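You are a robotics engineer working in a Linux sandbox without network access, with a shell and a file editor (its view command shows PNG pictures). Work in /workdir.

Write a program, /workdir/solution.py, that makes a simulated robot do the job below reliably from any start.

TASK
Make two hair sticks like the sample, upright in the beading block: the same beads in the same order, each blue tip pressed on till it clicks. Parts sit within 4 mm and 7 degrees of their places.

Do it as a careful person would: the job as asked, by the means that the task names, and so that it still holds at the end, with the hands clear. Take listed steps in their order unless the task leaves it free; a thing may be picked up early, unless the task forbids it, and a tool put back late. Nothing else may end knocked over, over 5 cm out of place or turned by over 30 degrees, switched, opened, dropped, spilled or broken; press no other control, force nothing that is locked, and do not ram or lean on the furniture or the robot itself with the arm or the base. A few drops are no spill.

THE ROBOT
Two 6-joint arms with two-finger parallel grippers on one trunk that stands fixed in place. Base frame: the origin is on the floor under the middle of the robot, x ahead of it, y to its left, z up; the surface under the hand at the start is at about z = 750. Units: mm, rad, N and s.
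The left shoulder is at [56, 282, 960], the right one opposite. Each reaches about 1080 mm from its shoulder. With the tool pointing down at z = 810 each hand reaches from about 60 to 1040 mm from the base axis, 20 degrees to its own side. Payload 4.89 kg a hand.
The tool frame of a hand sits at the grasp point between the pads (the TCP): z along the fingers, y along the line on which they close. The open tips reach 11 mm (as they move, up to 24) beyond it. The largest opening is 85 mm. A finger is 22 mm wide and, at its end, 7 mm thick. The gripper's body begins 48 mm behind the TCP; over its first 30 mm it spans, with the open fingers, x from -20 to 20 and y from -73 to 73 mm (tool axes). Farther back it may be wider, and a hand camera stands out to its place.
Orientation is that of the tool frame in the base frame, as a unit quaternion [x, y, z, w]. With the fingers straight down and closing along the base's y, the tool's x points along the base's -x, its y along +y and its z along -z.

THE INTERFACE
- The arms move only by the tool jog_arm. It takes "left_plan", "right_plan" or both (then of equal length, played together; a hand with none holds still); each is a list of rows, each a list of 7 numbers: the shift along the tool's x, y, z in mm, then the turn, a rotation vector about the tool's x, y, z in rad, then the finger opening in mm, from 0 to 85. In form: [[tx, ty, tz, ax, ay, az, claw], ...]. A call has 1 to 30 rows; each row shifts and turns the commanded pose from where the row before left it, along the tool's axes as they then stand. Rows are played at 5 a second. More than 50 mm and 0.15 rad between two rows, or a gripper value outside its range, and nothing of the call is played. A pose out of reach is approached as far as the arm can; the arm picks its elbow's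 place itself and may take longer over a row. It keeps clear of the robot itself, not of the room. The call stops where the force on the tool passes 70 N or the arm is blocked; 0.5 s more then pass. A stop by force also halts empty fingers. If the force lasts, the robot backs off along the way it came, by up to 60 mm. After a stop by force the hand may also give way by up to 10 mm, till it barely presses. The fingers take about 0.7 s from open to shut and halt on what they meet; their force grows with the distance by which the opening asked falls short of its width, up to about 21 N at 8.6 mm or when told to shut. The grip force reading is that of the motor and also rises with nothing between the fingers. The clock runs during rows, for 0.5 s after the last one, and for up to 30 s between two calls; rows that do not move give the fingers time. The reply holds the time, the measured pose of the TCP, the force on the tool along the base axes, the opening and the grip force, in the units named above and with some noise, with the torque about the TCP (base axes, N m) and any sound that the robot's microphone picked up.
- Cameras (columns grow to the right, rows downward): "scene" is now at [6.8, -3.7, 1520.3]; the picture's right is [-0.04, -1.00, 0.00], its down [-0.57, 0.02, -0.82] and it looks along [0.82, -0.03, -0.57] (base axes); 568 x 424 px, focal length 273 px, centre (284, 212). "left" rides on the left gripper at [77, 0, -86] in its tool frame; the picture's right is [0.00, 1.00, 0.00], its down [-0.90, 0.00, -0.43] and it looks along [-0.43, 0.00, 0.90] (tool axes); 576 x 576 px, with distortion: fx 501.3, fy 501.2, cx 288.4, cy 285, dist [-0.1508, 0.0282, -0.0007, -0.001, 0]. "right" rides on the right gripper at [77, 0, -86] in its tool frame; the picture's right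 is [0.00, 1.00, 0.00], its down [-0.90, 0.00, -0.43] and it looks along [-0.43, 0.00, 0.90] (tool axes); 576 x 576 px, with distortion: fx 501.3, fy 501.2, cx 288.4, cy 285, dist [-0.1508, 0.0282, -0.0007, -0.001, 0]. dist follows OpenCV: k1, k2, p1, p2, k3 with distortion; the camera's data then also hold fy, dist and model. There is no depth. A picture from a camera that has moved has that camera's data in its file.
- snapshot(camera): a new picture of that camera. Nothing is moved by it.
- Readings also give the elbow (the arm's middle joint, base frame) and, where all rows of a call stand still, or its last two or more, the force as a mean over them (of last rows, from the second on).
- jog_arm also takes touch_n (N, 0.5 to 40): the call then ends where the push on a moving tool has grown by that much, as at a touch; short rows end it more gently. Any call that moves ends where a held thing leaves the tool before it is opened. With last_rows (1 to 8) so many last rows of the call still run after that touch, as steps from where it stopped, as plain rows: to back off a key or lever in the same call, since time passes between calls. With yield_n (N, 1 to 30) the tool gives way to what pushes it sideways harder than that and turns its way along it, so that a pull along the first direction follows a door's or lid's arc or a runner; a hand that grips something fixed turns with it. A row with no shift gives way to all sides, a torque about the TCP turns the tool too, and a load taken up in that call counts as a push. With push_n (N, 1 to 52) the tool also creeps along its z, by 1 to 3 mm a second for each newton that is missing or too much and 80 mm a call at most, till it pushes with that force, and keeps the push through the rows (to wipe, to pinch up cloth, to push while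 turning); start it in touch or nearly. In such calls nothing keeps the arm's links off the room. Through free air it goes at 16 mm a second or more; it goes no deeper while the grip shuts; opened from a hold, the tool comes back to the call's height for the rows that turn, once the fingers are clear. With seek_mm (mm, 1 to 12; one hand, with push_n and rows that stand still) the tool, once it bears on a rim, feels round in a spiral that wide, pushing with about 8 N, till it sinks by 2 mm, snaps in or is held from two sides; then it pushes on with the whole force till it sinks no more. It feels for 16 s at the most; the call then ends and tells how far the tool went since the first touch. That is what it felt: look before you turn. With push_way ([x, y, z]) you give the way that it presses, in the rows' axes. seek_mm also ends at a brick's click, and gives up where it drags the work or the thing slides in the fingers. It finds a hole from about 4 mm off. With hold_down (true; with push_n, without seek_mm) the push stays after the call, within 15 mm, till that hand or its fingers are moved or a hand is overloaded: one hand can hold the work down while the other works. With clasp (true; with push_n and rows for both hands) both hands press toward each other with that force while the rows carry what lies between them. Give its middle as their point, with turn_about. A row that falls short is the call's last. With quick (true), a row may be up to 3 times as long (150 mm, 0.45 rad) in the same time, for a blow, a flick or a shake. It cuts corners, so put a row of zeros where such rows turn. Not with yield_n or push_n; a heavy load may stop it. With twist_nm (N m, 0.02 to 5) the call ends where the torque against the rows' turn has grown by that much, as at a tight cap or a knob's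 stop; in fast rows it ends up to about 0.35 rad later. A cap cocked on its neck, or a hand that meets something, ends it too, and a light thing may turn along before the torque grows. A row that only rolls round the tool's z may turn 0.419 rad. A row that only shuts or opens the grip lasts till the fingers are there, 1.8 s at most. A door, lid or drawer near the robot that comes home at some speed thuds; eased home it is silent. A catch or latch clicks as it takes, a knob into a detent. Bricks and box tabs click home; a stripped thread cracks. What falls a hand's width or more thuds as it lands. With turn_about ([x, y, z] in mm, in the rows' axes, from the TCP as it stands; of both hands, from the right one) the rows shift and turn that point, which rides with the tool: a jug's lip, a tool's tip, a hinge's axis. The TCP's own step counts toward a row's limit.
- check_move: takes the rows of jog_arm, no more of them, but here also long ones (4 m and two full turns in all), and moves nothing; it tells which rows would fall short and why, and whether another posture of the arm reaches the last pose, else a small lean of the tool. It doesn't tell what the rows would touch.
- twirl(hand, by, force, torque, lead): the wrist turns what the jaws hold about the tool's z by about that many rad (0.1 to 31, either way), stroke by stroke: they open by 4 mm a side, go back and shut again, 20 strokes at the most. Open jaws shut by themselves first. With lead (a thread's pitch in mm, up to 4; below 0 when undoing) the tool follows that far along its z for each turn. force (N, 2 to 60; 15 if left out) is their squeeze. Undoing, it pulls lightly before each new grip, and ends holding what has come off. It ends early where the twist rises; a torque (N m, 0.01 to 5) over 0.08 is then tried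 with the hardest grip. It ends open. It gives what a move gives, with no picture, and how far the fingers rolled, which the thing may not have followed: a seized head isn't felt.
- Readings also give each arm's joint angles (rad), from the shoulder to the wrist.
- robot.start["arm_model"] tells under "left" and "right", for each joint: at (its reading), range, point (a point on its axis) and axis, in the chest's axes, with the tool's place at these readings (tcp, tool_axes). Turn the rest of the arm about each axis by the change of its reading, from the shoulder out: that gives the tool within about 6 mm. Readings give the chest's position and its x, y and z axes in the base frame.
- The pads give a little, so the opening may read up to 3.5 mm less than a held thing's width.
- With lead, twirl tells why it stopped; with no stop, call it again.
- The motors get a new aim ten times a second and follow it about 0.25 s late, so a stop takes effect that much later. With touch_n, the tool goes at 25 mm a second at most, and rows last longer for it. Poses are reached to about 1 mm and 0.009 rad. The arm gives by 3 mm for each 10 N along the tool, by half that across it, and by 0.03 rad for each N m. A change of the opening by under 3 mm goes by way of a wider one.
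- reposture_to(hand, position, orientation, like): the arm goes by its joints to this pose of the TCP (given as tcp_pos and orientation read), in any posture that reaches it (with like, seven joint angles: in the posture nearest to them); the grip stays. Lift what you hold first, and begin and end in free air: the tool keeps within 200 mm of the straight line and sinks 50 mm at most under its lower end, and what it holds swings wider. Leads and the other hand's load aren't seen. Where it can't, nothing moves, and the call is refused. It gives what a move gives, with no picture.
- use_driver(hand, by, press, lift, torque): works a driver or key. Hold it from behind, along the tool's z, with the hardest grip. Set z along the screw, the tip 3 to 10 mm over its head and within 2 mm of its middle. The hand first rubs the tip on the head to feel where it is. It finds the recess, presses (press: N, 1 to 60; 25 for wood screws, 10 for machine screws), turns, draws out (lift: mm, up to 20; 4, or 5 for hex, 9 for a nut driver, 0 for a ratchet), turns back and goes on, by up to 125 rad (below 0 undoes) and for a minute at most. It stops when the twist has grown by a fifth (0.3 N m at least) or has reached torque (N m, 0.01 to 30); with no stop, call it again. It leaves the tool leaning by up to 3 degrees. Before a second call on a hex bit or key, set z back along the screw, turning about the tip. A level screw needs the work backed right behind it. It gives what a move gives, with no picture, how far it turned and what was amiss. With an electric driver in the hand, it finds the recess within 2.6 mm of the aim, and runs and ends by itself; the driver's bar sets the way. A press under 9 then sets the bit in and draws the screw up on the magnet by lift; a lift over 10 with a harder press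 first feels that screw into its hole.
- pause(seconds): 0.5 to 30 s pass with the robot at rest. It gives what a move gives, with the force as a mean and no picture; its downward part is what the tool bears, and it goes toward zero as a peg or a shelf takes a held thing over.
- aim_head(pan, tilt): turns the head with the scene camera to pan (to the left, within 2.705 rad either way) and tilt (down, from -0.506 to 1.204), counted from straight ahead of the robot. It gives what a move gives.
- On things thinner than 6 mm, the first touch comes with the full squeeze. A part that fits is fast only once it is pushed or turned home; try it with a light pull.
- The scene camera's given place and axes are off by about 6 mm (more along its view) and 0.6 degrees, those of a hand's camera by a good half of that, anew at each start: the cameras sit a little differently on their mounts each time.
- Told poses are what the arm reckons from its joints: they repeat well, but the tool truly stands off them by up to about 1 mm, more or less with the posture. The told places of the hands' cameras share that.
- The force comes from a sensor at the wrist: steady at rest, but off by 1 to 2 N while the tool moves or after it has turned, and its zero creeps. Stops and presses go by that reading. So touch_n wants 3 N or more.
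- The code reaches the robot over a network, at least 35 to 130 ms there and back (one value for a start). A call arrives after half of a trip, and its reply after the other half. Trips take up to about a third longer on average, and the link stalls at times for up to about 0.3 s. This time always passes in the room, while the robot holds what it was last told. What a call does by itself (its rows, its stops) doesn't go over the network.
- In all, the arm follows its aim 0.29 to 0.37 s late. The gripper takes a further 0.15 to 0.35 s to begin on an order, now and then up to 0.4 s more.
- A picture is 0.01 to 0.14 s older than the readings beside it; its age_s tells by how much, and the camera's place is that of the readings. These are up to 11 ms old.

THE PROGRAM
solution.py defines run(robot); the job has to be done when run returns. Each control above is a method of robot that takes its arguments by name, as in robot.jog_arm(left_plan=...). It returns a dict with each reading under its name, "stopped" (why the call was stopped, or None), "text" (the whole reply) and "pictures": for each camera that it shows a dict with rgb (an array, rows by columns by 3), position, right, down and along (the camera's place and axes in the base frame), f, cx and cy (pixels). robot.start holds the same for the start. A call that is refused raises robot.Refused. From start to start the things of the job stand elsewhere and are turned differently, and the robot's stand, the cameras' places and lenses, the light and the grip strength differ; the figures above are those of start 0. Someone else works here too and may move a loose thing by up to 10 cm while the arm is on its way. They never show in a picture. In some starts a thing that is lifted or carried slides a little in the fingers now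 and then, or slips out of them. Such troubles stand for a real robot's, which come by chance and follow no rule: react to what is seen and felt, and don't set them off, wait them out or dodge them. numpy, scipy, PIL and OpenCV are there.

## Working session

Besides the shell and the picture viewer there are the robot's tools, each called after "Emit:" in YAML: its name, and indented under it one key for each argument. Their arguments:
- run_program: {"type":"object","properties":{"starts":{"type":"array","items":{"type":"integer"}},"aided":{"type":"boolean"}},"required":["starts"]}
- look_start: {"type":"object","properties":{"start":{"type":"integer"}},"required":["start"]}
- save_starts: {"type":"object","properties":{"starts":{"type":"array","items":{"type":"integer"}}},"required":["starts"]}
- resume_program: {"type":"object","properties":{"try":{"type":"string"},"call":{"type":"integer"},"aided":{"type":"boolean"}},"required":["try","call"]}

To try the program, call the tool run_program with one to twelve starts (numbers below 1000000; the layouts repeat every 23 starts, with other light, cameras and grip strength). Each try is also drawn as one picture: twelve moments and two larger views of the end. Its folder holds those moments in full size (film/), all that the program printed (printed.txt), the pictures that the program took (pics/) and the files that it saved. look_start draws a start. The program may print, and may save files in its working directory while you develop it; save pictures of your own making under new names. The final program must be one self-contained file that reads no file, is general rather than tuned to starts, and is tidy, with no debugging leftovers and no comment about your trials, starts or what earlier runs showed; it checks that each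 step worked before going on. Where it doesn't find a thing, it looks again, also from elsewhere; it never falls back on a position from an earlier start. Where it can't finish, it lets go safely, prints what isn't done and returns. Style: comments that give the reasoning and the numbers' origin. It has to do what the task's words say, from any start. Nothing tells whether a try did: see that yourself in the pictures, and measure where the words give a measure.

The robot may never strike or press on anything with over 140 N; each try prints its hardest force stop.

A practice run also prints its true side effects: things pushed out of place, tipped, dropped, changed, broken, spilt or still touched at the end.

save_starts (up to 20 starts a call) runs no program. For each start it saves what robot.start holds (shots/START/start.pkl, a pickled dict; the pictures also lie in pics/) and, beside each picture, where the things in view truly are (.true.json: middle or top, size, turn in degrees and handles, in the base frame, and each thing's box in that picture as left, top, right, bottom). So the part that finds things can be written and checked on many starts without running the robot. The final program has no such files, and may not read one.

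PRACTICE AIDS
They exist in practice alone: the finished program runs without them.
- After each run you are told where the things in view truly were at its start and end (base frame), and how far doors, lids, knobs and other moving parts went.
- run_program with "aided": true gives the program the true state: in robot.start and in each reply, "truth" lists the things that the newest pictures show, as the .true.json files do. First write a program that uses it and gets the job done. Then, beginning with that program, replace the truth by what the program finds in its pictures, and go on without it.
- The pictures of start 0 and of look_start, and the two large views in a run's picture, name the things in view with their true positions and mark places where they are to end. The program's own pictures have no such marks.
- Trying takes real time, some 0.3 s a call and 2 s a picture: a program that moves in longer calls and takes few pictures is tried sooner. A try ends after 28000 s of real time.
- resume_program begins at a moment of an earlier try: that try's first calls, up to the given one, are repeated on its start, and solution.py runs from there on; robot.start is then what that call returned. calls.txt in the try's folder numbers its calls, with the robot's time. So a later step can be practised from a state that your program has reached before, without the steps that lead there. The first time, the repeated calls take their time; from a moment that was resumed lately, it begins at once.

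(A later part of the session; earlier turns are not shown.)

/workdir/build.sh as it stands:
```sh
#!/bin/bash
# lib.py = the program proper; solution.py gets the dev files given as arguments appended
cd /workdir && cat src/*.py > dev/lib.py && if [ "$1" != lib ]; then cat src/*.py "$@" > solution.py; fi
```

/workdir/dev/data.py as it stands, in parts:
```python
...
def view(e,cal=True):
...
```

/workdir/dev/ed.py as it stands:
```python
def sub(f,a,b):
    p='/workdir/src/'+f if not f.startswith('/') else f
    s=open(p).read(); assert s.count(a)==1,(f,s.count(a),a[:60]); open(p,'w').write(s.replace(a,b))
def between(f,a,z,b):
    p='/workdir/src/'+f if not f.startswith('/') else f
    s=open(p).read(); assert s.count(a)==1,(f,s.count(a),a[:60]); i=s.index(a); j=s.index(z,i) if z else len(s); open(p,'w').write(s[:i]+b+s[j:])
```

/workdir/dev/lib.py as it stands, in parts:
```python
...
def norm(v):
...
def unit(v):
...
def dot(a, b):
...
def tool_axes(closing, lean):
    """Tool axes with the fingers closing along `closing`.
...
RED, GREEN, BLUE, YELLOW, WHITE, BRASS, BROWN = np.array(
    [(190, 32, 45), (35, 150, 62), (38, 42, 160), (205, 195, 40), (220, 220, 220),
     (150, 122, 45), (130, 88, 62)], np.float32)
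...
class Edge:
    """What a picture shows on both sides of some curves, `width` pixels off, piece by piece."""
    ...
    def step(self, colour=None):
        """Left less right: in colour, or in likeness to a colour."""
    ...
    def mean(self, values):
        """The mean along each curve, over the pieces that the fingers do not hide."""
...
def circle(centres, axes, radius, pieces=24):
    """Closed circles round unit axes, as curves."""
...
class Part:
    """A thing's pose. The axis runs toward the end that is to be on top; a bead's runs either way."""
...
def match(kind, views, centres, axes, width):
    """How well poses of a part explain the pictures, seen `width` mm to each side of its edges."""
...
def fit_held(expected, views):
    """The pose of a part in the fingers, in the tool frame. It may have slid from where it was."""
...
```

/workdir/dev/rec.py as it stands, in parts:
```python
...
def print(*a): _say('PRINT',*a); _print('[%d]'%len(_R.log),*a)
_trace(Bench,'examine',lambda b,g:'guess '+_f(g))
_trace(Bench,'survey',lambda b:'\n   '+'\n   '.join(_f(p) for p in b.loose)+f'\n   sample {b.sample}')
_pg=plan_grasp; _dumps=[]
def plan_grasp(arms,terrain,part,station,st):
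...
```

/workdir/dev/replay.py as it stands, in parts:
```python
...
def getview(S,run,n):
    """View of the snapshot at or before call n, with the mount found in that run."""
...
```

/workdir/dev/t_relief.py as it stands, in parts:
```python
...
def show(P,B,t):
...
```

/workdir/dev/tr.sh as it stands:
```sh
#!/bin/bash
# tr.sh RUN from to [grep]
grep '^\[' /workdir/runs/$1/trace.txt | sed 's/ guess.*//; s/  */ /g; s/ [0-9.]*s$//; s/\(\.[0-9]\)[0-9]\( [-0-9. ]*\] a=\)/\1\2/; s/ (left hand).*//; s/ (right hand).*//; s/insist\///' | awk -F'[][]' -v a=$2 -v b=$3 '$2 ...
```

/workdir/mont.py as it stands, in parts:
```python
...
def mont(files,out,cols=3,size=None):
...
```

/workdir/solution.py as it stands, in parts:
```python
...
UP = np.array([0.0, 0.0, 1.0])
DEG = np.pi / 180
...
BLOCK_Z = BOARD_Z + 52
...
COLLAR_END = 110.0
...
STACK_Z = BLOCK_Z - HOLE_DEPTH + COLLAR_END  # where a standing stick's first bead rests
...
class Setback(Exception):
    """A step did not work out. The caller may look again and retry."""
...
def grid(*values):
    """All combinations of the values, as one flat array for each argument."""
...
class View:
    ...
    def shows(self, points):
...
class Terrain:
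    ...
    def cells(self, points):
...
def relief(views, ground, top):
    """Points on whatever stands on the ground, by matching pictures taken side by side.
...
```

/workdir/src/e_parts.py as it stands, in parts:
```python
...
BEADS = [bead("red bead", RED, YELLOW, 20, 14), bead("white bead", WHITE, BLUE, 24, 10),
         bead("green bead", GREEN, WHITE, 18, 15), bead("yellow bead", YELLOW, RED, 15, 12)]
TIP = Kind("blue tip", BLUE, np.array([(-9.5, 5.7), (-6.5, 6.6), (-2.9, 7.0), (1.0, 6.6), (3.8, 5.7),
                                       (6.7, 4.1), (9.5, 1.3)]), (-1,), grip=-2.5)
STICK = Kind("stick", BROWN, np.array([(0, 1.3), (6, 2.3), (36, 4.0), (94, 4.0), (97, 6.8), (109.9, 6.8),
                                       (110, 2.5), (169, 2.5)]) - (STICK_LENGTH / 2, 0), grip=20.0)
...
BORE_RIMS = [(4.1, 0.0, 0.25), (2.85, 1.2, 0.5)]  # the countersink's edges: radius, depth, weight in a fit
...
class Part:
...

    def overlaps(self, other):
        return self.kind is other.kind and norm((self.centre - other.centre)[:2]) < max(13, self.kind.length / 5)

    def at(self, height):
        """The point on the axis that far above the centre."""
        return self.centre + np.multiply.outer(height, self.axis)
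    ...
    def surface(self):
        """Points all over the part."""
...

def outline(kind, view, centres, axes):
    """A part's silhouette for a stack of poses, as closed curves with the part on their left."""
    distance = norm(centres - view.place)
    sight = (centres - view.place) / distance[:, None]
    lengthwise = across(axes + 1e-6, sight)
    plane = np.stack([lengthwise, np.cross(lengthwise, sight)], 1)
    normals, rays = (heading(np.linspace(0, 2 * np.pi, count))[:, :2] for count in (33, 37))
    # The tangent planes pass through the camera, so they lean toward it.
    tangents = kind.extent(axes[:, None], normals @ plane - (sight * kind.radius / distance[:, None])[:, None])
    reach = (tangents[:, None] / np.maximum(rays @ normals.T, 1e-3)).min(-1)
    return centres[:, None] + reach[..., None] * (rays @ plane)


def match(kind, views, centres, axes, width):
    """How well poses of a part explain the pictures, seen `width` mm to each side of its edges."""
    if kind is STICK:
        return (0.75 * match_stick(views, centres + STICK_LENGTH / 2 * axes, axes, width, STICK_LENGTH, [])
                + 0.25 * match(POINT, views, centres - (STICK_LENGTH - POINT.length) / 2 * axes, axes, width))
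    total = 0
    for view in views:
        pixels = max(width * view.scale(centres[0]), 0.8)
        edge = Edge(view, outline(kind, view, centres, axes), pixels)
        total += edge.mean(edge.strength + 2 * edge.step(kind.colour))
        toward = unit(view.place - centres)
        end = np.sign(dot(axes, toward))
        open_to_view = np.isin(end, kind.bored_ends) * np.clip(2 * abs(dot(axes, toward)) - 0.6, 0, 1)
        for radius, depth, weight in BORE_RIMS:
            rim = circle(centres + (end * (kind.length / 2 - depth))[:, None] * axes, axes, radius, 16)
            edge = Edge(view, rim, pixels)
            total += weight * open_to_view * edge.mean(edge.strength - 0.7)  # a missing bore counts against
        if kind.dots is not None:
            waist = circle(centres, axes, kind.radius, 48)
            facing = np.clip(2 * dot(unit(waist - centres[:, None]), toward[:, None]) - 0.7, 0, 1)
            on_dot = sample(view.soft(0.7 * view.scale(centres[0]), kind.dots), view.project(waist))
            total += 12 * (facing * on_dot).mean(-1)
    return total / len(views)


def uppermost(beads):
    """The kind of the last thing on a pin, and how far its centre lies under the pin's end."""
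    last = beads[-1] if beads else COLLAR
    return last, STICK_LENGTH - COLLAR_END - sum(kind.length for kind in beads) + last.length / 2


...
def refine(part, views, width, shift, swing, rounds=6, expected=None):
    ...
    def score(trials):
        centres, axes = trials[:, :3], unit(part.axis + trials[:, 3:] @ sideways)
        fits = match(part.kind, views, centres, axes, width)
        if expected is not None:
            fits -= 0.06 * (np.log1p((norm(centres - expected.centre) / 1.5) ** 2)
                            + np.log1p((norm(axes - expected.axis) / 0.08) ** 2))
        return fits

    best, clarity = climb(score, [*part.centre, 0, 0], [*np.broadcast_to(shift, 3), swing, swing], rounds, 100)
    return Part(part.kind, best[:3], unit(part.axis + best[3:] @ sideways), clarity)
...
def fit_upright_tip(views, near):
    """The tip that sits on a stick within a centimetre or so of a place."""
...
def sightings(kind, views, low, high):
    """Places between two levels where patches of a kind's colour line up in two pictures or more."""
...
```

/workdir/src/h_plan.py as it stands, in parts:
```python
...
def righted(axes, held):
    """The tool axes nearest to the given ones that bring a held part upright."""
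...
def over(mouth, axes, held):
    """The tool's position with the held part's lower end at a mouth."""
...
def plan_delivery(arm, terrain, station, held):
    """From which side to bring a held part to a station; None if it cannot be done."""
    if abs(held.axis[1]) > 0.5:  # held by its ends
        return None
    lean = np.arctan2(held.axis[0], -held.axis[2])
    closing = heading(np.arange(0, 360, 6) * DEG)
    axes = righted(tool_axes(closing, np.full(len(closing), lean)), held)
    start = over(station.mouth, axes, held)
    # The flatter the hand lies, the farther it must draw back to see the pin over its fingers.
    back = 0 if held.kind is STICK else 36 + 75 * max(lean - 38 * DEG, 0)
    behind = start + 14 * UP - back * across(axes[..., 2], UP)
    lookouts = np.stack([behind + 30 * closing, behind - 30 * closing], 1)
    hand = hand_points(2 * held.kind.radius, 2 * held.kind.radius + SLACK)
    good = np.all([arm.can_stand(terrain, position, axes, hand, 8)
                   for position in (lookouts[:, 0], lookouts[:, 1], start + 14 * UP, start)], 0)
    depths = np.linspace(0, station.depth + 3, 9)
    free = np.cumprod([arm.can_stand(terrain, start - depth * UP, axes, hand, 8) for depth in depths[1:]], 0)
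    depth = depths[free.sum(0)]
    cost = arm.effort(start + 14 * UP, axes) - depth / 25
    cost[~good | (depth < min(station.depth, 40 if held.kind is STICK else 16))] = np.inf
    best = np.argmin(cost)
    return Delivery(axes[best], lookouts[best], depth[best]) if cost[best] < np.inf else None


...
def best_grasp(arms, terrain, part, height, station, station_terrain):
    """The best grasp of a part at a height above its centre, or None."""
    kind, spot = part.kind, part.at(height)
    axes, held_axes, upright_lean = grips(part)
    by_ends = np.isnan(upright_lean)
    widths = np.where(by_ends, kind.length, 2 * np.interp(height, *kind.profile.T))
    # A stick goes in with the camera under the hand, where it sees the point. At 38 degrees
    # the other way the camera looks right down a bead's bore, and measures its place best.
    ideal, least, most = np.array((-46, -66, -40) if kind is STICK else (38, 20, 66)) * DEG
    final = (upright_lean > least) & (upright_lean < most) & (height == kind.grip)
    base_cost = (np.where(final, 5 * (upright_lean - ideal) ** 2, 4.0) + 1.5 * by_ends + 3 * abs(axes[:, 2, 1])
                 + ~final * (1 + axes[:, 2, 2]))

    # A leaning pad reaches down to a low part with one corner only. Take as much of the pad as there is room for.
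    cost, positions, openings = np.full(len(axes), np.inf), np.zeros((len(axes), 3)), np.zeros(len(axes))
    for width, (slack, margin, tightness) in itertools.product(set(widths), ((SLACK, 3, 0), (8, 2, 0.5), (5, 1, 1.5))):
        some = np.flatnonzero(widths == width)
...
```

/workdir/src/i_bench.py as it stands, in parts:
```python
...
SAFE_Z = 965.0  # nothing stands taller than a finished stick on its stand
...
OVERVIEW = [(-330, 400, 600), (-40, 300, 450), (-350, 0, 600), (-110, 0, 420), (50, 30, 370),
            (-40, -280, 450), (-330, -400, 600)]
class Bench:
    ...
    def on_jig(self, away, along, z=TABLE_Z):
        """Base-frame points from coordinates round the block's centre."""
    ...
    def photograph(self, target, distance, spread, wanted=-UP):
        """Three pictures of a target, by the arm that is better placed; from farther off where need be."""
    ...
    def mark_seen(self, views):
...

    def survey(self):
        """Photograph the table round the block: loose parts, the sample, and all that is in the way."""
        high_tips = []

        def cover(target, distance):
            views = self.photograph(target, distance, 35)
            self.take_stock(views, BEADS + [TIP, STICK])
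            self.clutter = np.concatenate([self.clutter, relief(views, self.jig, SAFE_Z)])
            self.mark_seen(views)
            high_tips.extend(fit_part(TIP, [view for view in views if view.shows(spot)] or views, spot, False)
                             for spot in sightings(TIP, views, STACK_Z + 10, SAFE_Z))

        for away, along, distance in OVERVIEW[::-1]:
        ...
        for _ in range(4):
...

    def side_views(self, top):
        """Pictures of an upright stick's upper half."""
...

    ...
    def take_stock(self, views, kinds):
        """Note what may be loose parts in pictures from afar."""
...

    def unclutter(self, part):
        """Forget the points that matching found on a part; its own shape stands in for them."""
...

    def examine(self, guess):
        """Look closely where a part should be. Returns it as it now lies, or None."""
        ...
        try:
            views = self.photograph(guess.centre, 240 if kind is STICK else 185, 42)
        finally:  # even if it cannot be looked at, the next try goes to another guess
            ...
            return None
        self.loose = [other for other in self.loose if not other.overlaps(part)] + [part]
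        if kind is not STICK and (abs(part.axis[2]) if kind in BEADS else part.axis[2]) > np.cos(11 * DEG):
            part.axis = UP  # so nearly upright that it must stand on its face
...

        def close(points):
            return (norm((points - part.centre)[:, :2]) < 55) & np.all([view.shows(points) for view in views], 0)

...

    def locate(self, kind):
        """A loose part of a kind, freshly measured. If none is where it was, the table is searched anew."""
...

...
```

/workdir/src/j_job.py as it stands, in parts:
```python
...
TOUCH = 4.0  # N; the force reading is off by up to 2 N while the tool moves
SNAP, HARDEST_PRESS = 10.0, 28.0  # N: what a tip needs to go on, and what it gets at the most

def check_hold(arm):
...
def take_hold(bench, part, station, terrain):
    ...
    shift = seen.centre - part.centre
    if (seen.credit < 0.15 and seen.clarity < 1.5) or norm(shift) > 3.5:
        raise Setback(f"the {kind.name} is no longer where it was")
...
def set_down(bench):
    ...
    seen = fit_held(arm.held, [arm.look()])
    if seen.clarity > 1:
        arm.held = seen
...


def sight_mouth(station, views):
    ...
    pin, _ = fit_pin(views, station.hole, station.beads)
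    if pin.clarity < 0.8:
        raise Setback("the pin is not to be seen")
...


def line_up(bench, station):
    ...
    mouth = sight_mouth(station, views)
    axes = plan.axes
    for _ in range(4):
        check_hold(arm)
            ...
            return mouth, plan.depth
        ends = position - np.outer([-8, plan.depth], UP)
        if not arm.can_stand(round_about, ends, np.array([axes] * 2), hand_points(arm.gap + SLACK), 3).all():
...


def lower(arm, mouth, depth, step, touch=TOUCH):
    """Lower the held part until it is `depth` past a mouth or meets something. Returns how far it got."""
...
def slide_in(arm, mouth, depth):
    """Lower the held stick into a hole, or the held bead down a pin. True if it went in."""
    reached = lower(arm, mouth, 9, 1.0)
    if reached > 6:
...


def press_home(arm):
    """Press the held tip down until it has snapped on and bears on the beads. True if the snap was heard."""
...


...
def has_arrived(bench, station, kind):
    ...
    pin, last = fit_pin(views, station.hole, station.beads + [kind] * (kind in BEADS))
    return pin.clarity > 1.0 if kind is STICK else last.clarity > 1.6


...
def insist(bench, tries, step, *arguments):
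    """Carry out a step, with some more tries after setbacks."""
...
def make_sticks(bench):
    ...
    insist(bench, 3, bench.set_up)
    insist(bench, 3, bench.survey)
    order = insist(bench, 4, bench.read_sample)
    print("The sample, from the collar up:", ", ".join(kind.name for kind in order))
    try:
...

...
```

View /tmp/m.png

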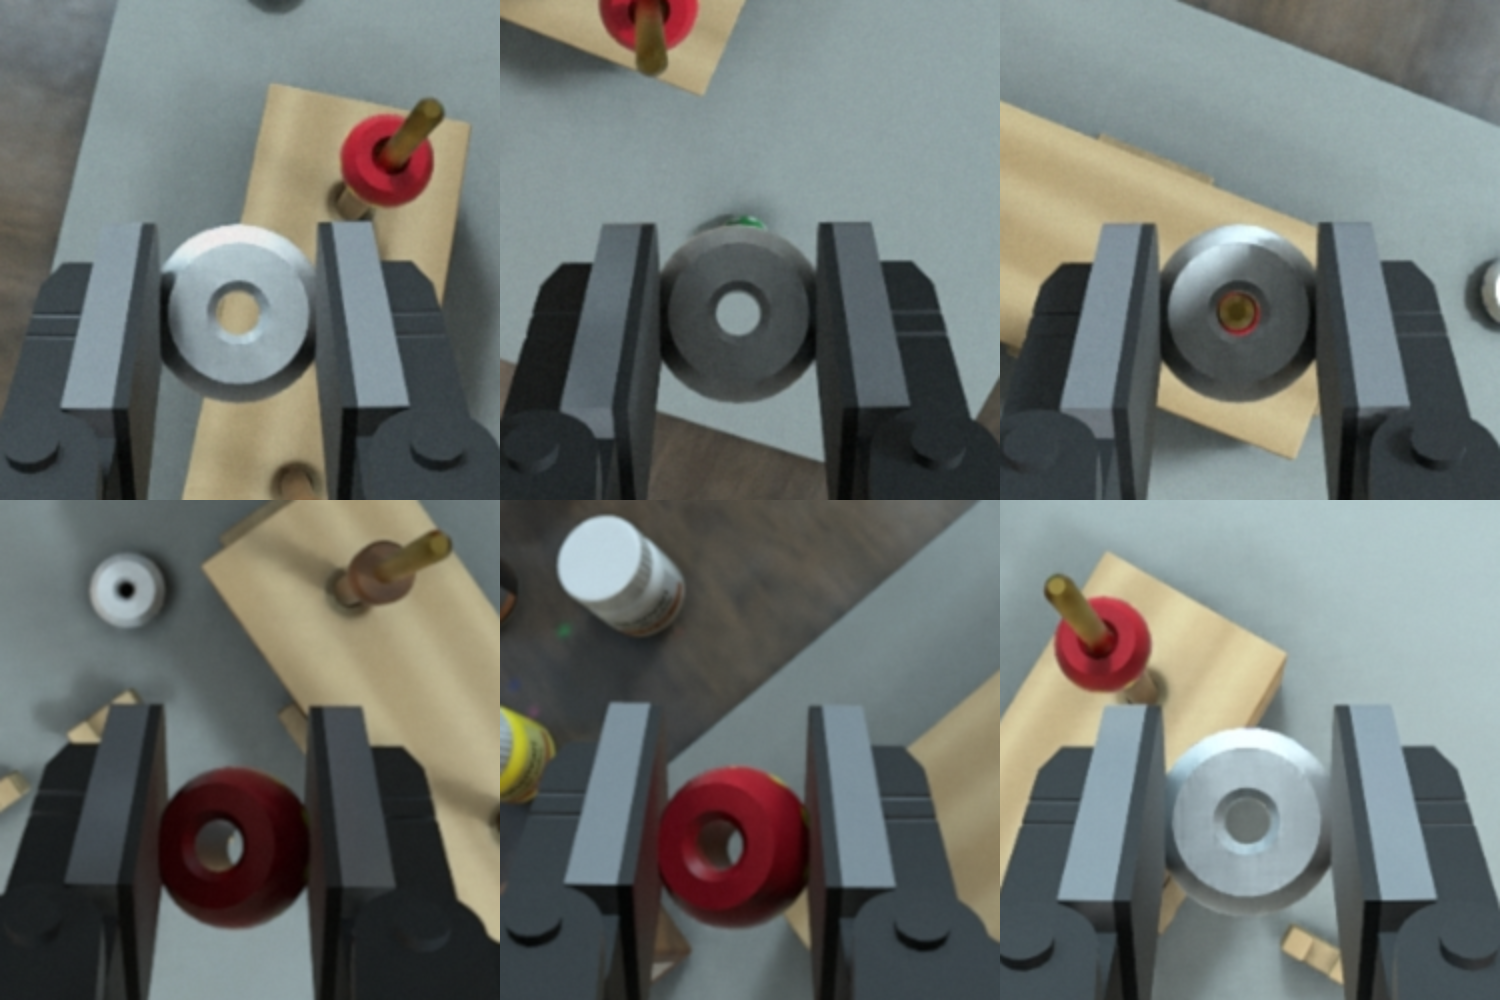

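```bash
cd /workdir && cat > dev/t_held2.py <<'E'
# error statistics of fit_held over recorded aided runs (cached samples)
import sys; sys.path.insert(0,'/workdir/dev'); sys.path.insert(0,'/workdir')
from replay import *
import lib as S
from multiprocessing import Pool
N={'red bead':'barrel bead','white bead':'disc bead','green bead':'round bead','yellow bead':'small bead','blue tip':'pointed tip','stick':'hair stick'}
K={k.name:k for k in S.BEADS+[S.TIP,S.STICK]}
arr=lambda s:np.array(s.split(),float)
jobs=[]
for run in sorted(sum([glob.glob('/workdir/runs/'+a) for a in sys.argv[2:]],[])):
    for l in open(run+'/trace.txt'):
        if m:=re.search(r'plan_grasp .*held=(?:.* a=|\[[^\]]*\] )\[([^\]]*)\]',l): axis=S.unit(arr(m[1]))
        if m:=re.search(r'pick .*held=\[([^\]]*)\]',l): c=arr(m[1])
        if (m:=re.match(r'\[(\d+)\] fit_held (.*) c=',l)) and re.search(sys.argv[1],m[2]): jobs.append((run,int(m[1]),m[2],c,axis))
def one(j):
    run,n,k,c,axis=j
    v=getview(S,run,n); p=S.fit_held(S.Part(K[k],c,axis),[v]); w=v.tool_position+v.tool_axes@p.centre
    t=min([y for y in v.truth if y['name']==N[k]] or [dict(centre=w*0,tilt=-1)],key=lambda y:S.norm(w-y['centre']))
    tilt=np.degrees(np.arccos((v.tool_axes@p.axis)[2])); tt=t['tilt'] if t['tilt']<120 or k in('blue tip','stick') else 180-t['tilt']
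    return run[-11:],n,k,p.centre,w-t['centre'],tilt,tt,p.clarity
cv2.setNumThreads(0)
R=[r for r in Pool(2).map(one,jobs) if S.norm(r[4])<30]
for k in K:
    r=[x for x in R if x[2]==k]
    if r:
        e=np.array([x[4] for x in r]); t=np.array([x[5]-x[6] for x in r]); print(k,len(r),'rms',np.sqrt((e**2).mean(0)),'tilt rms %.1f'%np.sqrt((t**2).mean()),'min cl %.2f'%min(x[7] for x in r))
for x in R:
    if S.norm(x[4][:2])>1.7 or abs(x[4][2])>2.6 or abs(x[5]-x[6])>4.5: print(*x[:5],'tilt %.1f/%d cl %.2f'%x[5:])
E
export OMP_NUM_THREADS=1 OPENBLAS_NUM_THREADS=1; time python3 dev/t_held2.py . '014*'
```

```text
red bead 24 rms [0.71 0.91 2.23] tilt rms 11.2 min cl 1.46
white bead 23 rms [0.74 0.75 3.78] tilt rms 8.6 min cl 1.16
green bead 20 rms [0.52 0.68 0.87] tilt rms 1.2 min cl 2.52
yellow bead 25 rms [0.4  0.56 1.23] tilt rms 2.3 min cl 1.95
blue tip 22 rms [0.53 0.46 0.71] tilt rms 1.8 min cl 1.89
stick 35 rms [1.21 0.7  0.77] tilt rms 0.8 min cl 1.28
/014_start0 252 stick [13.37 -0.38 30.89] [ 1.34 -1.78 -0.76] tilt 0.1/1 cl 1.71
/014_start0 312 white bead [-4.93 -0.57 19.76] [0.67 0.14 3.02] tilt 2.6/4 cl 2.24
/014_start0 558 yellow bead [-7.2   0.35 20.89] [-0.37 -0.37  0.23] tilt 5.8/0 cl 2.33
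/014_start1 255 red bead [-10.14   0.04  20.83] [-0.7   1.19 -3.26] tilt 2.0/3 cl 2.57
/014_start1 369 yellow bead [-9.26  0.17 18.2 ] [-0.8  -0.02  0.07] tilt 5.6/1 cl 2.55
/014_start1 375 yellow bead [-9.22 -0.08 18.17] [ 0.02  0.51 -0.25] tilt 9.2/3 cl 2.81
/014_start1 482 white bead [-10.93  -0.43  30.84] [ 0.17 -0.89 -9.29] tilt 22.5/2 cl 1.93
/014_start1 485 white bead [-12.17  -0.03  32.8 ] [ -2.37   0.93 -11.93] tilt 6.0/16 cl 2.28
014_start10 217 stick [14.01  0.19 34.44] [ 1.99 -1.07  0.17] tilt 1.7/0 cl 1.41
014_start10 220 stick [13.84  0.24 34.64] [ 2.72  0.05 -0.05] tilt 0.6/1 cl 1.36
014_start10 223 stick [13.88  0.24 34.64] [ 2.59 -0.26  0.13] tilt 0.9/1 cl 1.36
014_start10 226 stick [13.75  0.22 34.8 ] [ 2.49 -0.27  0.05] tilt 0.2/0 cl 1.34
014_start10 289 white bead [-7.08  0.62 29.16] [ 0.61 -2.35 -6.41] tilt 28.9/1 cl 2.07
014_start10 297 white bead [-1.87  0.58 20.67] [0.95 0.34 3.88] tilt 19.6/1 cl 1.94
014_start10 330 green bead [-6.25  0.28 20.51] [-0.04 -1.86 -0.34] tilt 1.7/0 cl 2.97
014_start20 331 red bead [-10.38   0.11  19.78] [-0.48  0.81 -2.72] tilt 4.6/4 cl 2.74
014_start20 334 red bead [-11.15   0.1   20.7 ] [-0.63  0.55 -3.39] tilt 0.4/4 cl 2.62
014_start20 438 yellow bead [-5.76 -0.08 28.63] [-0.3   0.23 -4.05] tilt 3.9/2 cl 2.26
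014_start20 526 red bead [-7.87 -0.4  15.5 ] [-1.56 -0.78 -3.98] tilt 26.5/24 cl 2.35
014_start20 531 red bead [-9.29 -0.09 17.55] [ 1.82  1.44 -6.09] tilt 62.4/8 cl 1.46
014_start20 537 red bead [-6.8  -0.38 14.22] [ 0.42  1.82 -1.89] tilt 3.2/3 cl 2.45
/014_start9 167 stick [13.44  0.43 33.37] [ 1.83 -0.35  0.76] tilt 0.3/1 cl 1.78
/014_start9 271 stick [12.55  0.38 34.25] [ 2.1  -0.5  -0.82] tilt 0.7/0 cl 1.78
/014_start9 274 stick [12.69  0.39 34.18] [ 2.04 -1.17 -0.68] tilt 0.8/0 cl 1.77
real	0m36.640s
user	1m5.773s
sys	0m1.925s
```

```bash
cd /workdir && dev/tr.sh 014_start1 476 500; cat > dev/crops.py <<'E'
import sys; sys.path.insert(0,'/workdir/dev'); sys.path.insert(0,'/workdir')
from replay import *
import lib as S
from mont import mont
ims=[]
for a in sys.argv[1:]:
    run,n=a.split(':'); v=getview(S,glob.glob('/workdir/runs/'+run)[0],int(n)); im=(255*(v.rgb.clip(0,255)/255)**.7).astype(np.uint8)[290:460,188:388,::-1]; im=cv2.resize(im,None,fx=2,fy=2); cv2.putText(im,a,(3,14),0,.5,(0,255,255)); ims.append(im)
mont(ims,'/tmp/m.png',4)
E
python3 dev/crops.py 014_start1:482 014_start1:485 014_start1:488 014_start0:312 014_start20:438 014_start20:334 014_start20:531 014_start1:375
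```

```text
[477] pick gap=22.1 held=[-8.06 -0. 21.38]
[482] fit_pin (pin c=[824.4 140.01 929.76] a=[-0. 0. 1.] cl=2.20 cr=0.00; red bead c=[824.42 140.22 881.62] a=[-0. 0. 1.] cl=2.75 cr=0.00 ERR=[-0.6 0.2 -1.4] tilt 0/0)
[482] sight_mouth [824.45 140.03 933.76]
[482] fit_held white bead c=[-11.7 -0.33 32.13] a=[ 0.43 0.15 -0.89] cl=1.90 cr=0.00 ERR=[ 0.1 -1.1 -10.8] tilt 15/2
[485] fit_held white bead c=[-12.1 -0.2 32.68] a=[ 0.42 0.12 -0.9 ] cl=2.68 cr=0.00 ERR=[ -2.1 1. -11.8] tilt 2/16
[485] line_up ([824.45 140.03 933.76]; 48.00)
[486] lower 8.78 F=[-0.8 0. -0.1] stopped=None
[487] STOPPED make_sticks/add/put_in_place/slide_in/lower/line/play stopped in row 6
[487] lower 18.89 F=[ 0.5 -0.3 -0.3] stopped=stopped in row 6
[487] slide_in True
[496] fit_pin (pin c=[825.0 140.18 930.51] a=[0. 0. 1.] cl=2.12 cr=0.00; white bead c=[824.68 140.01 894.82] a=[0. 0. 1.] cl=2.71 cr=0.00 ERR=[-0.3 0. -0.2] tilt 0/0)
[496] has_arrived True
```

View /tmp/m.png

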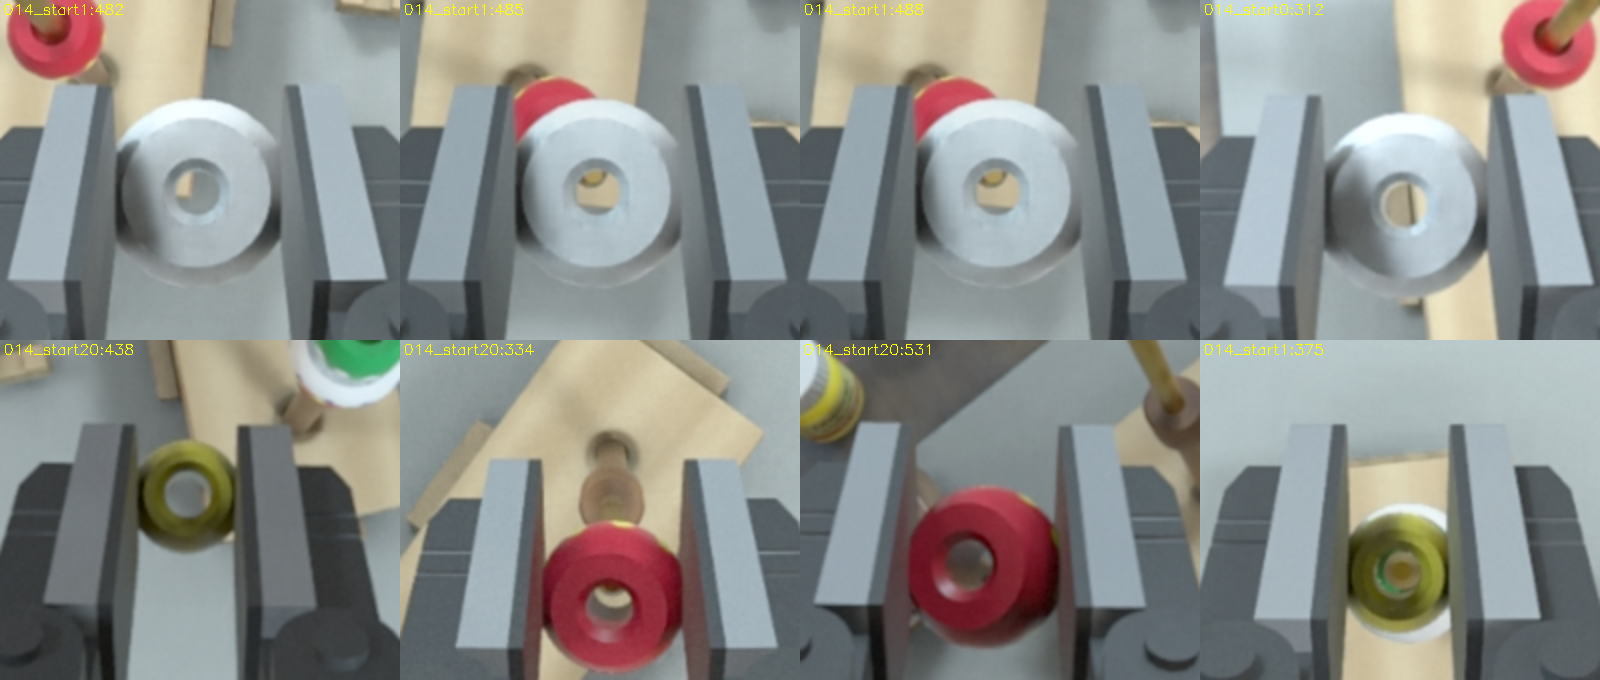

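```bash
cd /workdir/dev && cat > /tmp/e.py <<'E'
from ed import *
sub('e_parts.py','''        total += edge.mean(edge.strength + 2 * edge.step(kind.colour))
        toward''','''        shaded = view.of_held_part and kind.colour is WHITE  # between the fingers, white turns dark grey
        total += edge.mean(edge.strength + (0.5 if shaded else 2) * edge.step(kind.colour))
        toward''')
sub('e_parts.py','''        if kind.dots is not None:
            waist''','''        if view.of_held_part and kind in BEADS:
            total += open_to_view * match_face(kind, view, centres, end[:, None] * axes, pixels)
        if kind.dots is not None:
            waist''')
sub('e_parts.py','''def uppermost(beads):''','''def match_face(kind, view, centres, axes, pixels):
    """What tells the tilt of a bead right before the camera: its face's rim, and the far end of its bore."""
    face = Edge(view, circle(centres + kind.length / 2 * axes, axes, kind.profile[0, 1]), pixels)
    radius, depth, _ = BORE_RIMS[1]
    half = (kind.length / 2 - depth) * axes
    rim = circle(centres - half, axes, radius, 16)
    rays = view.place - rim
    at_near_end = rim + rays * (2 * norm(half)[:, None] / (dot(rays, axes[:, None]) + 1e-6))[..., None]
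    in_sight = np.clip(1 + 3 * (radius - norm(at_near_end - (centres + half)[:, None])), 0, 1)
    far = Edge(view, rim, pixels)
    return 0.7 * face.mean(face.strength) + 0.4 * far.mean(far.strength * in_sight[:, 1:])


def uppermost(beads):''')
sub('e_parts.py','''                            + np.log1p((norm(axes - expected.axis) / 0.08) ** 2))
''','''                            + np.log1p((norm(axes - expected.axis) / 0.08) ** 2))
            if part.kind is not STICK:  # one picture hardly tells its distance
                fits -= KK * ((centres - expected.centre) @ unit(expected.centre - views[0].place)) ** 2
''')
sub('e_parts.py','def outline(','import os; KK=float(os.environ.get("KK",0.01))\ndef outline(')
sub('/workdir/dev/t_held2.py',"tilt,tt,p.clarity\n","tilt,tt,p.clarity,(t['centre']-v.tool_position)@v.tool_axes-c\n")
sub('/workdir/dev/t_held2.py',"'tilt %.1f/%d cl %.2f'%x[5:])","'tilt %.1f/%d cl %.2f'%x[5:8],'slid',x[8])")
sub('/workdir/dev/t_held2.py',"or abs(x[5]-x[6])>4.5:","or abs(x[5]-x[6])>4.5 or (os.environ.get('SLID') and S.norm(x[8])>2.5):")
E
PYTHONPATH=. python3 /tmp/e.py; cd ..; ./build.sh lib; export OMP_NUM_THREADS=1 OPENBLAS_NUM_THREADS=1; SLID=1 KK=0 python3 dev/t_held2.py 'bead|tip' '014*'; KK=0.01 python3 dev/t_held2.py 'bead|tip' '014*'
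```

```text
red bead 24 rms [0.61 0.89 1.8 ] tilt rms 1.5 min cl 2.52
white bead 23 rms [0.58 0.53 1.6 ] tilt rms 1.4 min cl 1.93
green bead 20 rms [0.57 0.66 0.74] tilt rms 1.3 min cl 3.56
yellow bead 25 rms [0.37 0.55 1.28] tilt rms 2.9 min cl 2.77
blue tip 22 rms [0.53 0.46 0.71] tilt rms 1.8 min cl 1.89
/014_start0 312 white bead [-5.09 -0.76 20.01] [0.86 0.09 2.72] tilt 1.1/4 cl 3.55 slid [1.39 0.09 1.15]
/014_start1 369 yellow bead [-9.85 -0.22 18.76] [-0.4   0.06 -0.74] tilt 0.6/1 cl 3.90 slid [-2.34 -0.63 -2.48]
/014_start1 372 yellow bead [-9.56 -0.07 18.48] [-0.06  0.38 -0.07] tilt 6.7/6 cl 4.28 slid [-2.19 -0.17 -2.01]
/014_start1 375 yellow bead [-9.69  0.15 18.65] [-0.2   0.58 -0.93] tilt 2.0/3 cl 4.08 slid [-1.63 -0.12 -2.37]
/014_start1 482 white bead [-5.15 -0.1  21.11] [-0.28  0.55  1.93] tilt 0.6/2 cl 3.47 slid [ 2.17 -0.33  1.6 ]
/014_start1 485 white bead [-5.49 -0.13 21.39] [-0.18  0.15  1.08] tilt 15.6/16 cl 3.42 slid [ 2.27 -0.45  1.03]
/014_start1 544 yellow bead [-8.57 -0.04 18.43] [-0.44 -0.35 -0.29] tilt 1.4/2 cl 4.61 slid [-2.45 -0.4  -2.86]
/014_start1 547 yellow bead [-8.63  0.   18.37] [-0.56  0.65 -0.68] tilt 0.7/2 cl 3.94 slid [-1.53 -0.68 -2.65]
014_start10 101 blue tip [-7.69  0.5  20.01] [-0.22 -0.29 -2.44] tilt 0.3/0 cl 1.89 slid [ 0.89  0.24 -2.34]
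014_start10 259 red bead [-8.02  0.73 22.06] [-0.13 -0.23 -3.13] tilt 1.9/0 cl 3.32 slid [-0.39  0.53 -0.61]
014_start10 289 white bead [-4.1   0.64 23.17] [ 0.29 -1.04  0.14] tilt 0.9/1 cl 4.32 slid [2.06 0.7  1.38]
014_start10 294 white bead [-4.18  0.65 23.14] [ 1.87 -0.13 -0.22] tilt 28.0/29 cl 3.67 slid [ 1.35 -0.21  1.33]
014_start10 297 white bead [-4.26  0.63 23.3 ] [0.73 0.1  0.34] tilt 1.9/1 cl 3.37 slid [2.07 0.44 1.9 ]
014_start10 330 green bead [-6.05  0.26 20.23] [-0.06 -1.87  0.  ] tilt 1.5/0 cl 4.00 slid [ 1.58 -0.26  0.92]
014_start10 479 white bead [-6.29  0.27 18.58] [ 0.16 -0.55  2.86] tilt 0.4/0 cl 2.73 slid [ 0.59 -0.1   0.18]
014_start10 513 green bead [-8.67  0.6  19.53] [-0.34 -1.07 -2.01] tilt 1.5/1 cl 4.65 slid [-1.81  0.04 -1.78]
014_start20 331 red bead [-9.91  0.15 19.26] [-0.4   0.63 -2.05] tilt 4.4/4 cl 3.61 slid [-2.37  0.2  -2.27]
014_start20 334 red bead [-9.84  0.09 19.19] [-0.32  0.14 -1.47] tilt 3.3/4 cl 3.49 slid [-2.96 -0.09 -2.  ]
014_start20 438 yellow bead [-3.12  0.18 24.91] [-0.11 -0.05  0.5 ] tilt 2.4/2 cl 3.19 slid [3.54 0.28 3.35]
014_start20 441 yellow bead [-6.25 -0.2  29.34] [-0.38  0.4  -5.11] tilt 19.6/6 cl 2.77 slid [ 3.7  -0.07  3.19]
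014_start20 526 red bead [-7.79 -0.27 15.35] [-1.45 -0.85 -3.81] tilt 28.5/24 cl 2.64 slid [ 1.46  0.41 -7.3 ]
014_start20 531 red bead [-7.48 -0.28 15.2 ] [ 0.98  1.22 -3.24] tilt 7.1/8 cl 2.52 slid [ 1.31  0.27 -7.13]
014_start20 534 red bead [-6.34 -0.32 13.63] [ 0.54  0.94 -1.63] tilt 7.4/8 cl 3.25 slid [ 1.31  0.23 -7.43]
014_start20 537 red bead [-6.59 -0.32 13.99] [ 0.32  1.69 -1.61] tilt 3.5/3 cl 3.23 slid [ 1.54  0.66 -6.82]
014_start20 582 white bead [-4.85  0.07 21.84] [-0.32  0.7   1.2 ] tilt 1.5/2 cl 3.33 slid [1.84 0.73 2.09]
014_start20 585 white bead [-4.58  0.06 21.5 ] [-0.77 -0.09  2.54] tilt 1.0/2 cl 3.36 slid [ 1.66 -0.1   3.06]
red bead 24 rms [0.66 0.9  1.77] tilt rms 2.1 min cl 2.33
white bead 23 rms [0.55 0.53 1.33] tilt rms 1.5 min cl 1.92
green bead 20 rms [0.54 0.67 0.67] tilt rms 1.2 min cl 3.51
yellow bead 25 rms [0.36 0.54 0.7 ] tilt rms 0.9 min cl 2.78
blue tip 22 rms [0.53 0.47 0.72] tilt rms 1.4 min cl 1.89
014_start10 330 green bead [-6.03  0.24 20.19] [-0.08 -1.88  0.04] tilt 1.4/0 cl 4.00 slid [ 1.58 -0.26  0.92]
014_start20 526 red bead [-7.62 -0.21 14.97] [-1.41 -0.9  -3.39] tilt 15.2/24 cl 2.33 slid [ 1.46  0.41 -7.3 ]
014_start20 531 red bead [-7.86 -0.27 15.75] [ 1.21  1.27 -3.87] tilt 7.5/8 cl 2.42 slid [ 1.31  0.27 -7.13]
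014_start20 534 red bead [-7.28 -0.36 14.86] [ 1.05  1.15 -3.07] tilt 7.0/8 cl 3.06 slid [ 1.31  0.23 -7.43]
014_start20 537 red bead [-7.5  -0.35 15.12] [ 0.7   2.   -2.98] tilt 2.8/3 cl 3.08 slid [ 1.54  0.66 -6.82]
```

```bash
cd /workdir/dev && cat > /tmp/e.py <<'E'
from ed import *
sub('e_parts.py','import os; KK=float(os.environ.get("KK",0.01))\n','')
sub('e_parts.py','KK *','0.007 *')
sub('e_parts.py','''    def overlaps(self, other):
        return self.kind is other.kind and norm((self.centre - other.centre)[:2]) < max(13, self.kind.length / 5)
''','''    def overlaps(self, other):
        """Whether two sightings are of the same thing. Sticks go by their pins, which are seen best."""
        height, within = (COLLAR_END / 2, 25) if self.kind is STICK else (0, 13)
        return self.kind is other.kind and norm((self.at(height) - other.at(height))[:2]) < within
''')
between('i_bench.py','    def survey(self):','    def side_views(','''    def cover(self, target, distance):
        views = self.photograph(target, distance, 35)
        self.take_stock(views, BEADS + [TIP, STICK])
        self.clutter = np.concatenate([self.clutter, relief(views, self.jig, SAFE_Z)])
        self.mark_seen(views)

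    def survey(self):
        """Photograph the table round the block: the loose parts, and all that is in the way."""
        for away, along, distance in OVERVIEW[::-1]:
            self.cover(self.on_jig(away, along), distance)
        # The fingers hide two corners of each picture; fill in what they hid on and round the board.
        work_area = self.on_jig(*grid(np.arange(-250, 151, 25), np.arange(-350, 351, 25)))
        for _ in range(4):
            gaps = work_area[self.unseen[self.jig.cells(work_area)]]
            if len(gaps):
                self.cover(gaps[np.argmax((norm(gaps[:, None] - gaps) < 120).sum(1))], 370)
        self.unclutter()

    def find_sample(self):
        """The sample has the only tip that stands high up. It is sought over the board's quarters, then beyond."""
        for along, away in itertools.product((130, -130, 330, -330), (40, -160)):
            views = self.photograph(self.on_jig(away, along, STACK_Z), 330, 35)
            tips = [fit_upright_tip([view for view in views if view.shows(spot)] or views, spot)
                    for spot in sightings(TIP, views, STACK_Z + 10, SAFE_Z)]
            if any(tip.genuine for tip in tips):
                self.sample = max(tips, key=lambda tip: tip.promise).centre
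                return
        raise Setback("the sample is not to be seen")

''')
between('i_bench.py','    def unclutter(self, part):','    def examine(','''    def unclutter(self):
        """Forget the points that matching found on parts; their own shapes stand in for them."""
        for part in self.loose:
            if part.credit > 0.2:
                distance = KDTree(part.surface[:, :2]).query(self.clutter[:, :2])[0]
                self.clutter = self.clutter[(distance > 9) | (self.clutter[:, 2] > part.top + 9)]

''')
sub('i_bench.py','self.photograph(guess.centre, 240 if kind is STICK else 185, 42)','self.photograph(guess.at(kind.grip / 2), 240 if kind is STICK else 185, 42)')
between('i_bench.py','''
        def close(points):''','    def locate(','''        self.map_surroundings(part, views)
        return part

    def map_surroundings(self, part, views):
        """Replace what is known of a part's neighbourhood by what close pictures show."""
        def close(points):
            return (norm((points - part.centre)[:, :2]) < 55) & np.all([view.shows(points) for view in views], 0)

        if self.setbacks:  # a false or stale sighting may be what is in the way
            neighbours = [other for other in self.loose if other is not part and close(other.surface).any()]
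            self.loose = [other for other in self.loose if other not in neighbours]
            self.take_stock(views, dict.fromkeys(other.kind for other in neighbours))
        self.loose = [other for other in self.loose if not other.overlaps(part)] + [part]
        self.mark_seen(views)
        fresh = relief(views, self.jig, BLOCK_Z + 10)
        stale = close(self.clutter) & (self.clutter[:, 2] < BLOCK_Z)
        self.clutter = np.concatenate([self.clutter[~stale], fresh[fresh[:, 2] < BLOCK_Z]])
        self.unclutter()

''')
sub('i_bench.py','''        self.loose = [other for other in self.loose if not other.overlaps(part)] + [part]
        if kind is not STICK and''','''        if kind is not STICK and''')
sub('j_job.py','''    insist(bench, 3, bench.survey)
''','''    insist(bench, 3, bench.survey)
    insist(bench, 3, bench.find_sample)
''')
sub('h_plan.py','''    # The flatter the hand lies, the farther it must draw back to see the pin over its fingers.
    back = 0 if held.kind is STICK else 36 + 75 * max(lean - 38 * DEG, 0)
''','''    # The flatter the hand lies, the farther it must draw back to have the mouth in the picture, clear of the fingers.
    back = 20 + 150 * max(-lean - 46 * DEG, 0) if held.kind is STICK else 36 + 75 * max(lean - 38 * DEG, 0)
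''')
sub('h_plan.py','(-46, -66, -40)','(-46, -58, -40)')
between('j_job.py','''    axes = plan.axes
    for _ in range(4):''','''        ends = position - np.outer''','''    for tolerance in (0.8, 0.8, 1.1, 1.4):  # mm; the countersinks catch twice as much
        check_hold(arm)
        seen = fit_held(arm.held, views[-1:])
        if seen.clarity < 0.9:
            raise Setback(f"the {name} is not clearly seen in the fingers")
        arm.held = seen
        axes = arm.aim[1]
        upright = (axes @ seen.axis)[2] > np.cos(tolerance * (1.6 if seen.kind is STICK else 5) * DEG)
        axes = axes if upright else righted(axes, seen)
        position = over(mouth + 3 * UP, axes, seen)
        if upright and norm((position - arm.aim[0])[:2]) < tolerance:
            return mouth, plan.depth
''')
between('j_job.py','''    reached = lower(arm, mouth, 9, 1.0)''','''def press_home''','''    reached = lower(arm, mouth, 11, 1.0)
    if reached > 9:
        reached = lower(arm, mouth, depth, 3.0)
    return reached > (25 if arm.held.kind is STICK else 8)  # from there its own weight takes it home


''')
sub('/workdir/dev/rec.py',"+f'\\n   sample {b.sample}')",")")
E
PYTHONPATH=. python3 /tmp/e.py; cd ..; ./build.sh dev/rec.py; python3 -c "import solution"; grep -n "unclutter" solution.py; grep -h "fit_pin" runs/014*/trace.txt | sed 's/.*pin c=\[ *[0-9.]* *[-0-9.]* *\([0-9.]*\) *\] a=[^]]*\] cl=\([0-9.]*\).*; \([a-z ]*\) c=.*cl=\([0-9.]*\).*/\3:\1 \2 \4/' | python3 -c "
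import sys,collections,numpy as np
d=collections.defaultdict(list)
for l in sys.stdin:
    k,v=l.split(':'); d[k].append(list(map(float,v.split())))
for k,v in d.items(): v=np.array(v); print(k,len(v),v.min(0),np.median(v,0),v.max(0))
"; grep -h refind runs/014*/trace.txt | sed 's/.*refind \([a-z ]*\) c=.*cl=/\1 /; s/tilt.*//' | sort | awk '{printf "%s | ",$0}' | sed 's/  */ /g; s/ bead//g; s/ERR=//g'
```

```text
1519:        self.unclutter()
1568:    def unclutter(self):
1614:        self.unclutter()
collar 21 [927.73   1.08   1.21] [930.45   1.65   1.71] [931.35   1.89   2.07]
red bead 21 [927.83   1.47   2.13] [930.19   2.07   2.58] [931.5    2.24   2.9 ]
white bead 20 [929.1    1.43   2.36] [930.48    2.165   2.55 ] [931.78   2.53   2.9 ]
green bead 20 [927.74   1.42   2.44] [930.575   1.89    2.855] [931.41   2.5    3.45]
yellow bead 19 [928.19   1.42   2.51] [930.59   1.93   2.99] [931.69   2.51   3.37]
blue tip 1.20 cr=0.53 [0.7 0. 0.5] | blue tip 1.69 cr=0.54 [ 2.3 1. -0. ] | blue tip 1.73 cr=0.70 [ 0.3 -0.6 -2.1] | blue tip 1.82 cr=0.76 [-0.3 -0.7 0.5] | blue tip 1.87 cr=0.75 [-0.4 0. 0.5] | blue tip 1.97 cr=0.90 [ 0. -0.7 0.5] | blue tip 2.02 cr=0.86 [ 0.4 -0.4 0.5] | blue tip 2.06 cr=0.76 [-0.7 0.2 -0.2] | blue tip 2.13 cr=0.81 [-0. -0.5 0.5] | blue tip 2.19 cr=0.88 [ 0.2 -0.1 0.5] | blue tip 2.20 cr=0.88 [-0.2 -0.8 0.5] | blue tip 2.22 cr=0.71 [-0.3 0.3 0.5] | blue tip 2.30 cr=0.99 [ 0. 0. -0.5] | green 2.05 cr=0.84 [-0.2 -0.4 0.5] | green 2.13 cr=0.83 [ 0.1 -0.2 0.5] | green 2.18 cr=0.85 [ 0.2 -0.3 0.5] | green 2.19 cr=0.89 [-0.5 0.2 0.5] | green 2.36 cr=0.85 [0.4 0.3 0.5] | green 2.48 cr=0.83 [ 0.1 -1.1 0.5] | green 2.55 cr=0.82 [0.2 0.1 0.5] | green 2.66 cr=0.88 [ 0.7 -0.8 0.5] | green 2.68 cr=0.77 [-0.1 -0.2 0.5] | green 2.94 cr=0.72 [0. 0.6 1. ] | red -0.44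 cr=0.00 [-11.5 -71.9 0. ] | red 2.11 cr=0.89 [ 0.9 -0. 0. ] | red 2.12 cr=0.92 [0.4 0.1 0. ] | red 2.29 cr=0.84 [-1.4 -0.4 1. ] | red 2.35 cr=0.94 [0.3 0.2 0. ] | red 2.40 cr=0.81 [ 1.2 -1.2 1. ] | red 2.47 cr=0.99 [0.7 1.1 0. ] | red 2.49 cr=0.97 [-0.5 0.1 0. ] | red 2.56 cr=1.00 [0.3 0.8 0. ] | red 2.62 cr=0.99 [ 1.5 -0.3 0. ] | red 2.76 cr=0.85 [ 0.1 -0.7 0. ] | red 3.27 cr=0.82 [-0.2 -0.5 0.4] | stick 0.89 cr=0.46 [ 0.1 -0.1 -2.7] | stick 0.94 cr=0.00 [ 0.7 0.1 -2.1] | stick 0.99 cr=0.66 [-0.9 -0.2 0.4] | stick 1.04 cr=0.49 [-0.4 -0.4 0.4] | stick 1.08 cr=0.38 [-0.5 -0.6 0.3] | stick 1.14 cr=0.50 [ 0.4 -1.5 0.4] | stick 1.25 cr=0.67 [1.5 0.5 0.3] | stick 1.28 cr=0.76 [-0.6 0.9 -0.1] | stick 1.37 cr=0.58 [ 0.4 2.1 -0.8] | stick 1.61 cr=0.85 [ 1.5 -0.1 0.3] | stick 1.69 cr=0.86 [ 0.9 -0.1 0.4] | stick 1.73 cr=0.48 [-0.3 0.1 -0.1] | stick 1.91 cr=0.56 [ 0.2 -0.8 0.7] | stick 1.92 cr=0.60 [-0.8 -0.1 -0.2] | stick 1.95 cr=0.45 [-0.5 0.5 -0.3] | stick 1.97 cr=0.56 [-0.5 0.9 -0.5] | stick 2.00 cr=0.77 [ 1.6 0.5 -1.2] | stick 2.13 cr=0.67 [ 1. 0.7 -0.6] | white -0.46 cr=-0.09 [-75.6 46.4 0. ] | white 2.36 cr=0.17 [-1. 0.6 0. ] | white 2.75 cr=0.29 [-0. -0.3 0. ] | white 2.90 cr=0.22 [-0. -0.1 0. ] | white 3.01 cr=0.32 [-0.1 0.2 0. ] | white 3.20 cr=0.36 [-0.1 0.2 0.5] | white 3.20 cr=0.63 [0.1 0.4 0. ] | white 3.23 cr=0.20 [ 0.1 -1.5 0. ] | white 3.25 cr=0.67 [-0.6 -0.1 0. ] | white 3.34 cr=0.61 [-0.3 0.6 0. ] | white 3.40 cr=0.68 [0. 0.3 0. ] | white 3.46 cr=0.72 [0.4 0.5 0. ] | white 3.51 cr=0.70 [-0.5 0.5 0. ] | white 3.52 cr=0.70 [0.3 0.5 0. ] | yellow 2.10 cr=0.01 [-0.4 0. 0. ] | yellow 3.09 cr=0.88 [0.1 0. 0. ] | yellow 3.34 cr=0.84 [-0.3 0.4 0. ] | yellow 3.35 cr=1.00 [-0.5 0. 0. ] | yellow 3.36 cr=0.97 [-0.9 -0.1 0. ] | yellow 3.37 cr=0.92 [-0. -0.6 0. ] | yellow 3.39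 cr=0.88 [-0.1 -0.1 0. ] | yellow 3.48 cr=0.87 [ 0.1 -0.7 0. ] | yellow 3.53 cr=0.86 [0.3 0.3 0. ] | yellow 3.57 cr=0.80 [-0.1 0.6 0. ] | yellow 3.60 cr=0.97 [-0.7 0.1 0. ] | yellow 3.63 cr=0.90 [ 0.2 -1.6 0. ] | 
```

```bash
cd /workdir/dev && cat > /tmp/e.py <<'E'
from ed import *
sub('j_job.py','(seen.credit < 0.15 and seen.clarity < 1.5) or','(seen.credit < 0.15 and seen.clarity < FAINT) or')
sub('j_job.py','''    if pin.clarity < 0.8:''','''    if pin.clarity < FAINT:''')
sub('j_job.py','''pin.clarity > 1.0 if kind is STICK else last.clarity > 1.6''','''pin.clarity > FAINT if kind is STICK else last.clarity > 1.6  # the bare pin alone gives a bead up to 1.3''')
sub('j_job.py','''        if seen.clarity < 0.9:''','''        if seen.clarity < FAINT:''')
sub('j_job.py','''    if seen.clarity > 1:''','''    if seen.clarity > FAINT:''')
sub('j_job.py','''SNAP, HARDEST''','''FAINT = 0.8  # clarity: a thing that is there gets 1 to 3, an empty place 0.3 or less
SNAP, HARDEST''')
E
PYTHONPATH=. python3 /tmp/e.py; cd ..; ./build.sh dev/rec.py; python3 -c "import solution"
```

```text
(no output)
```

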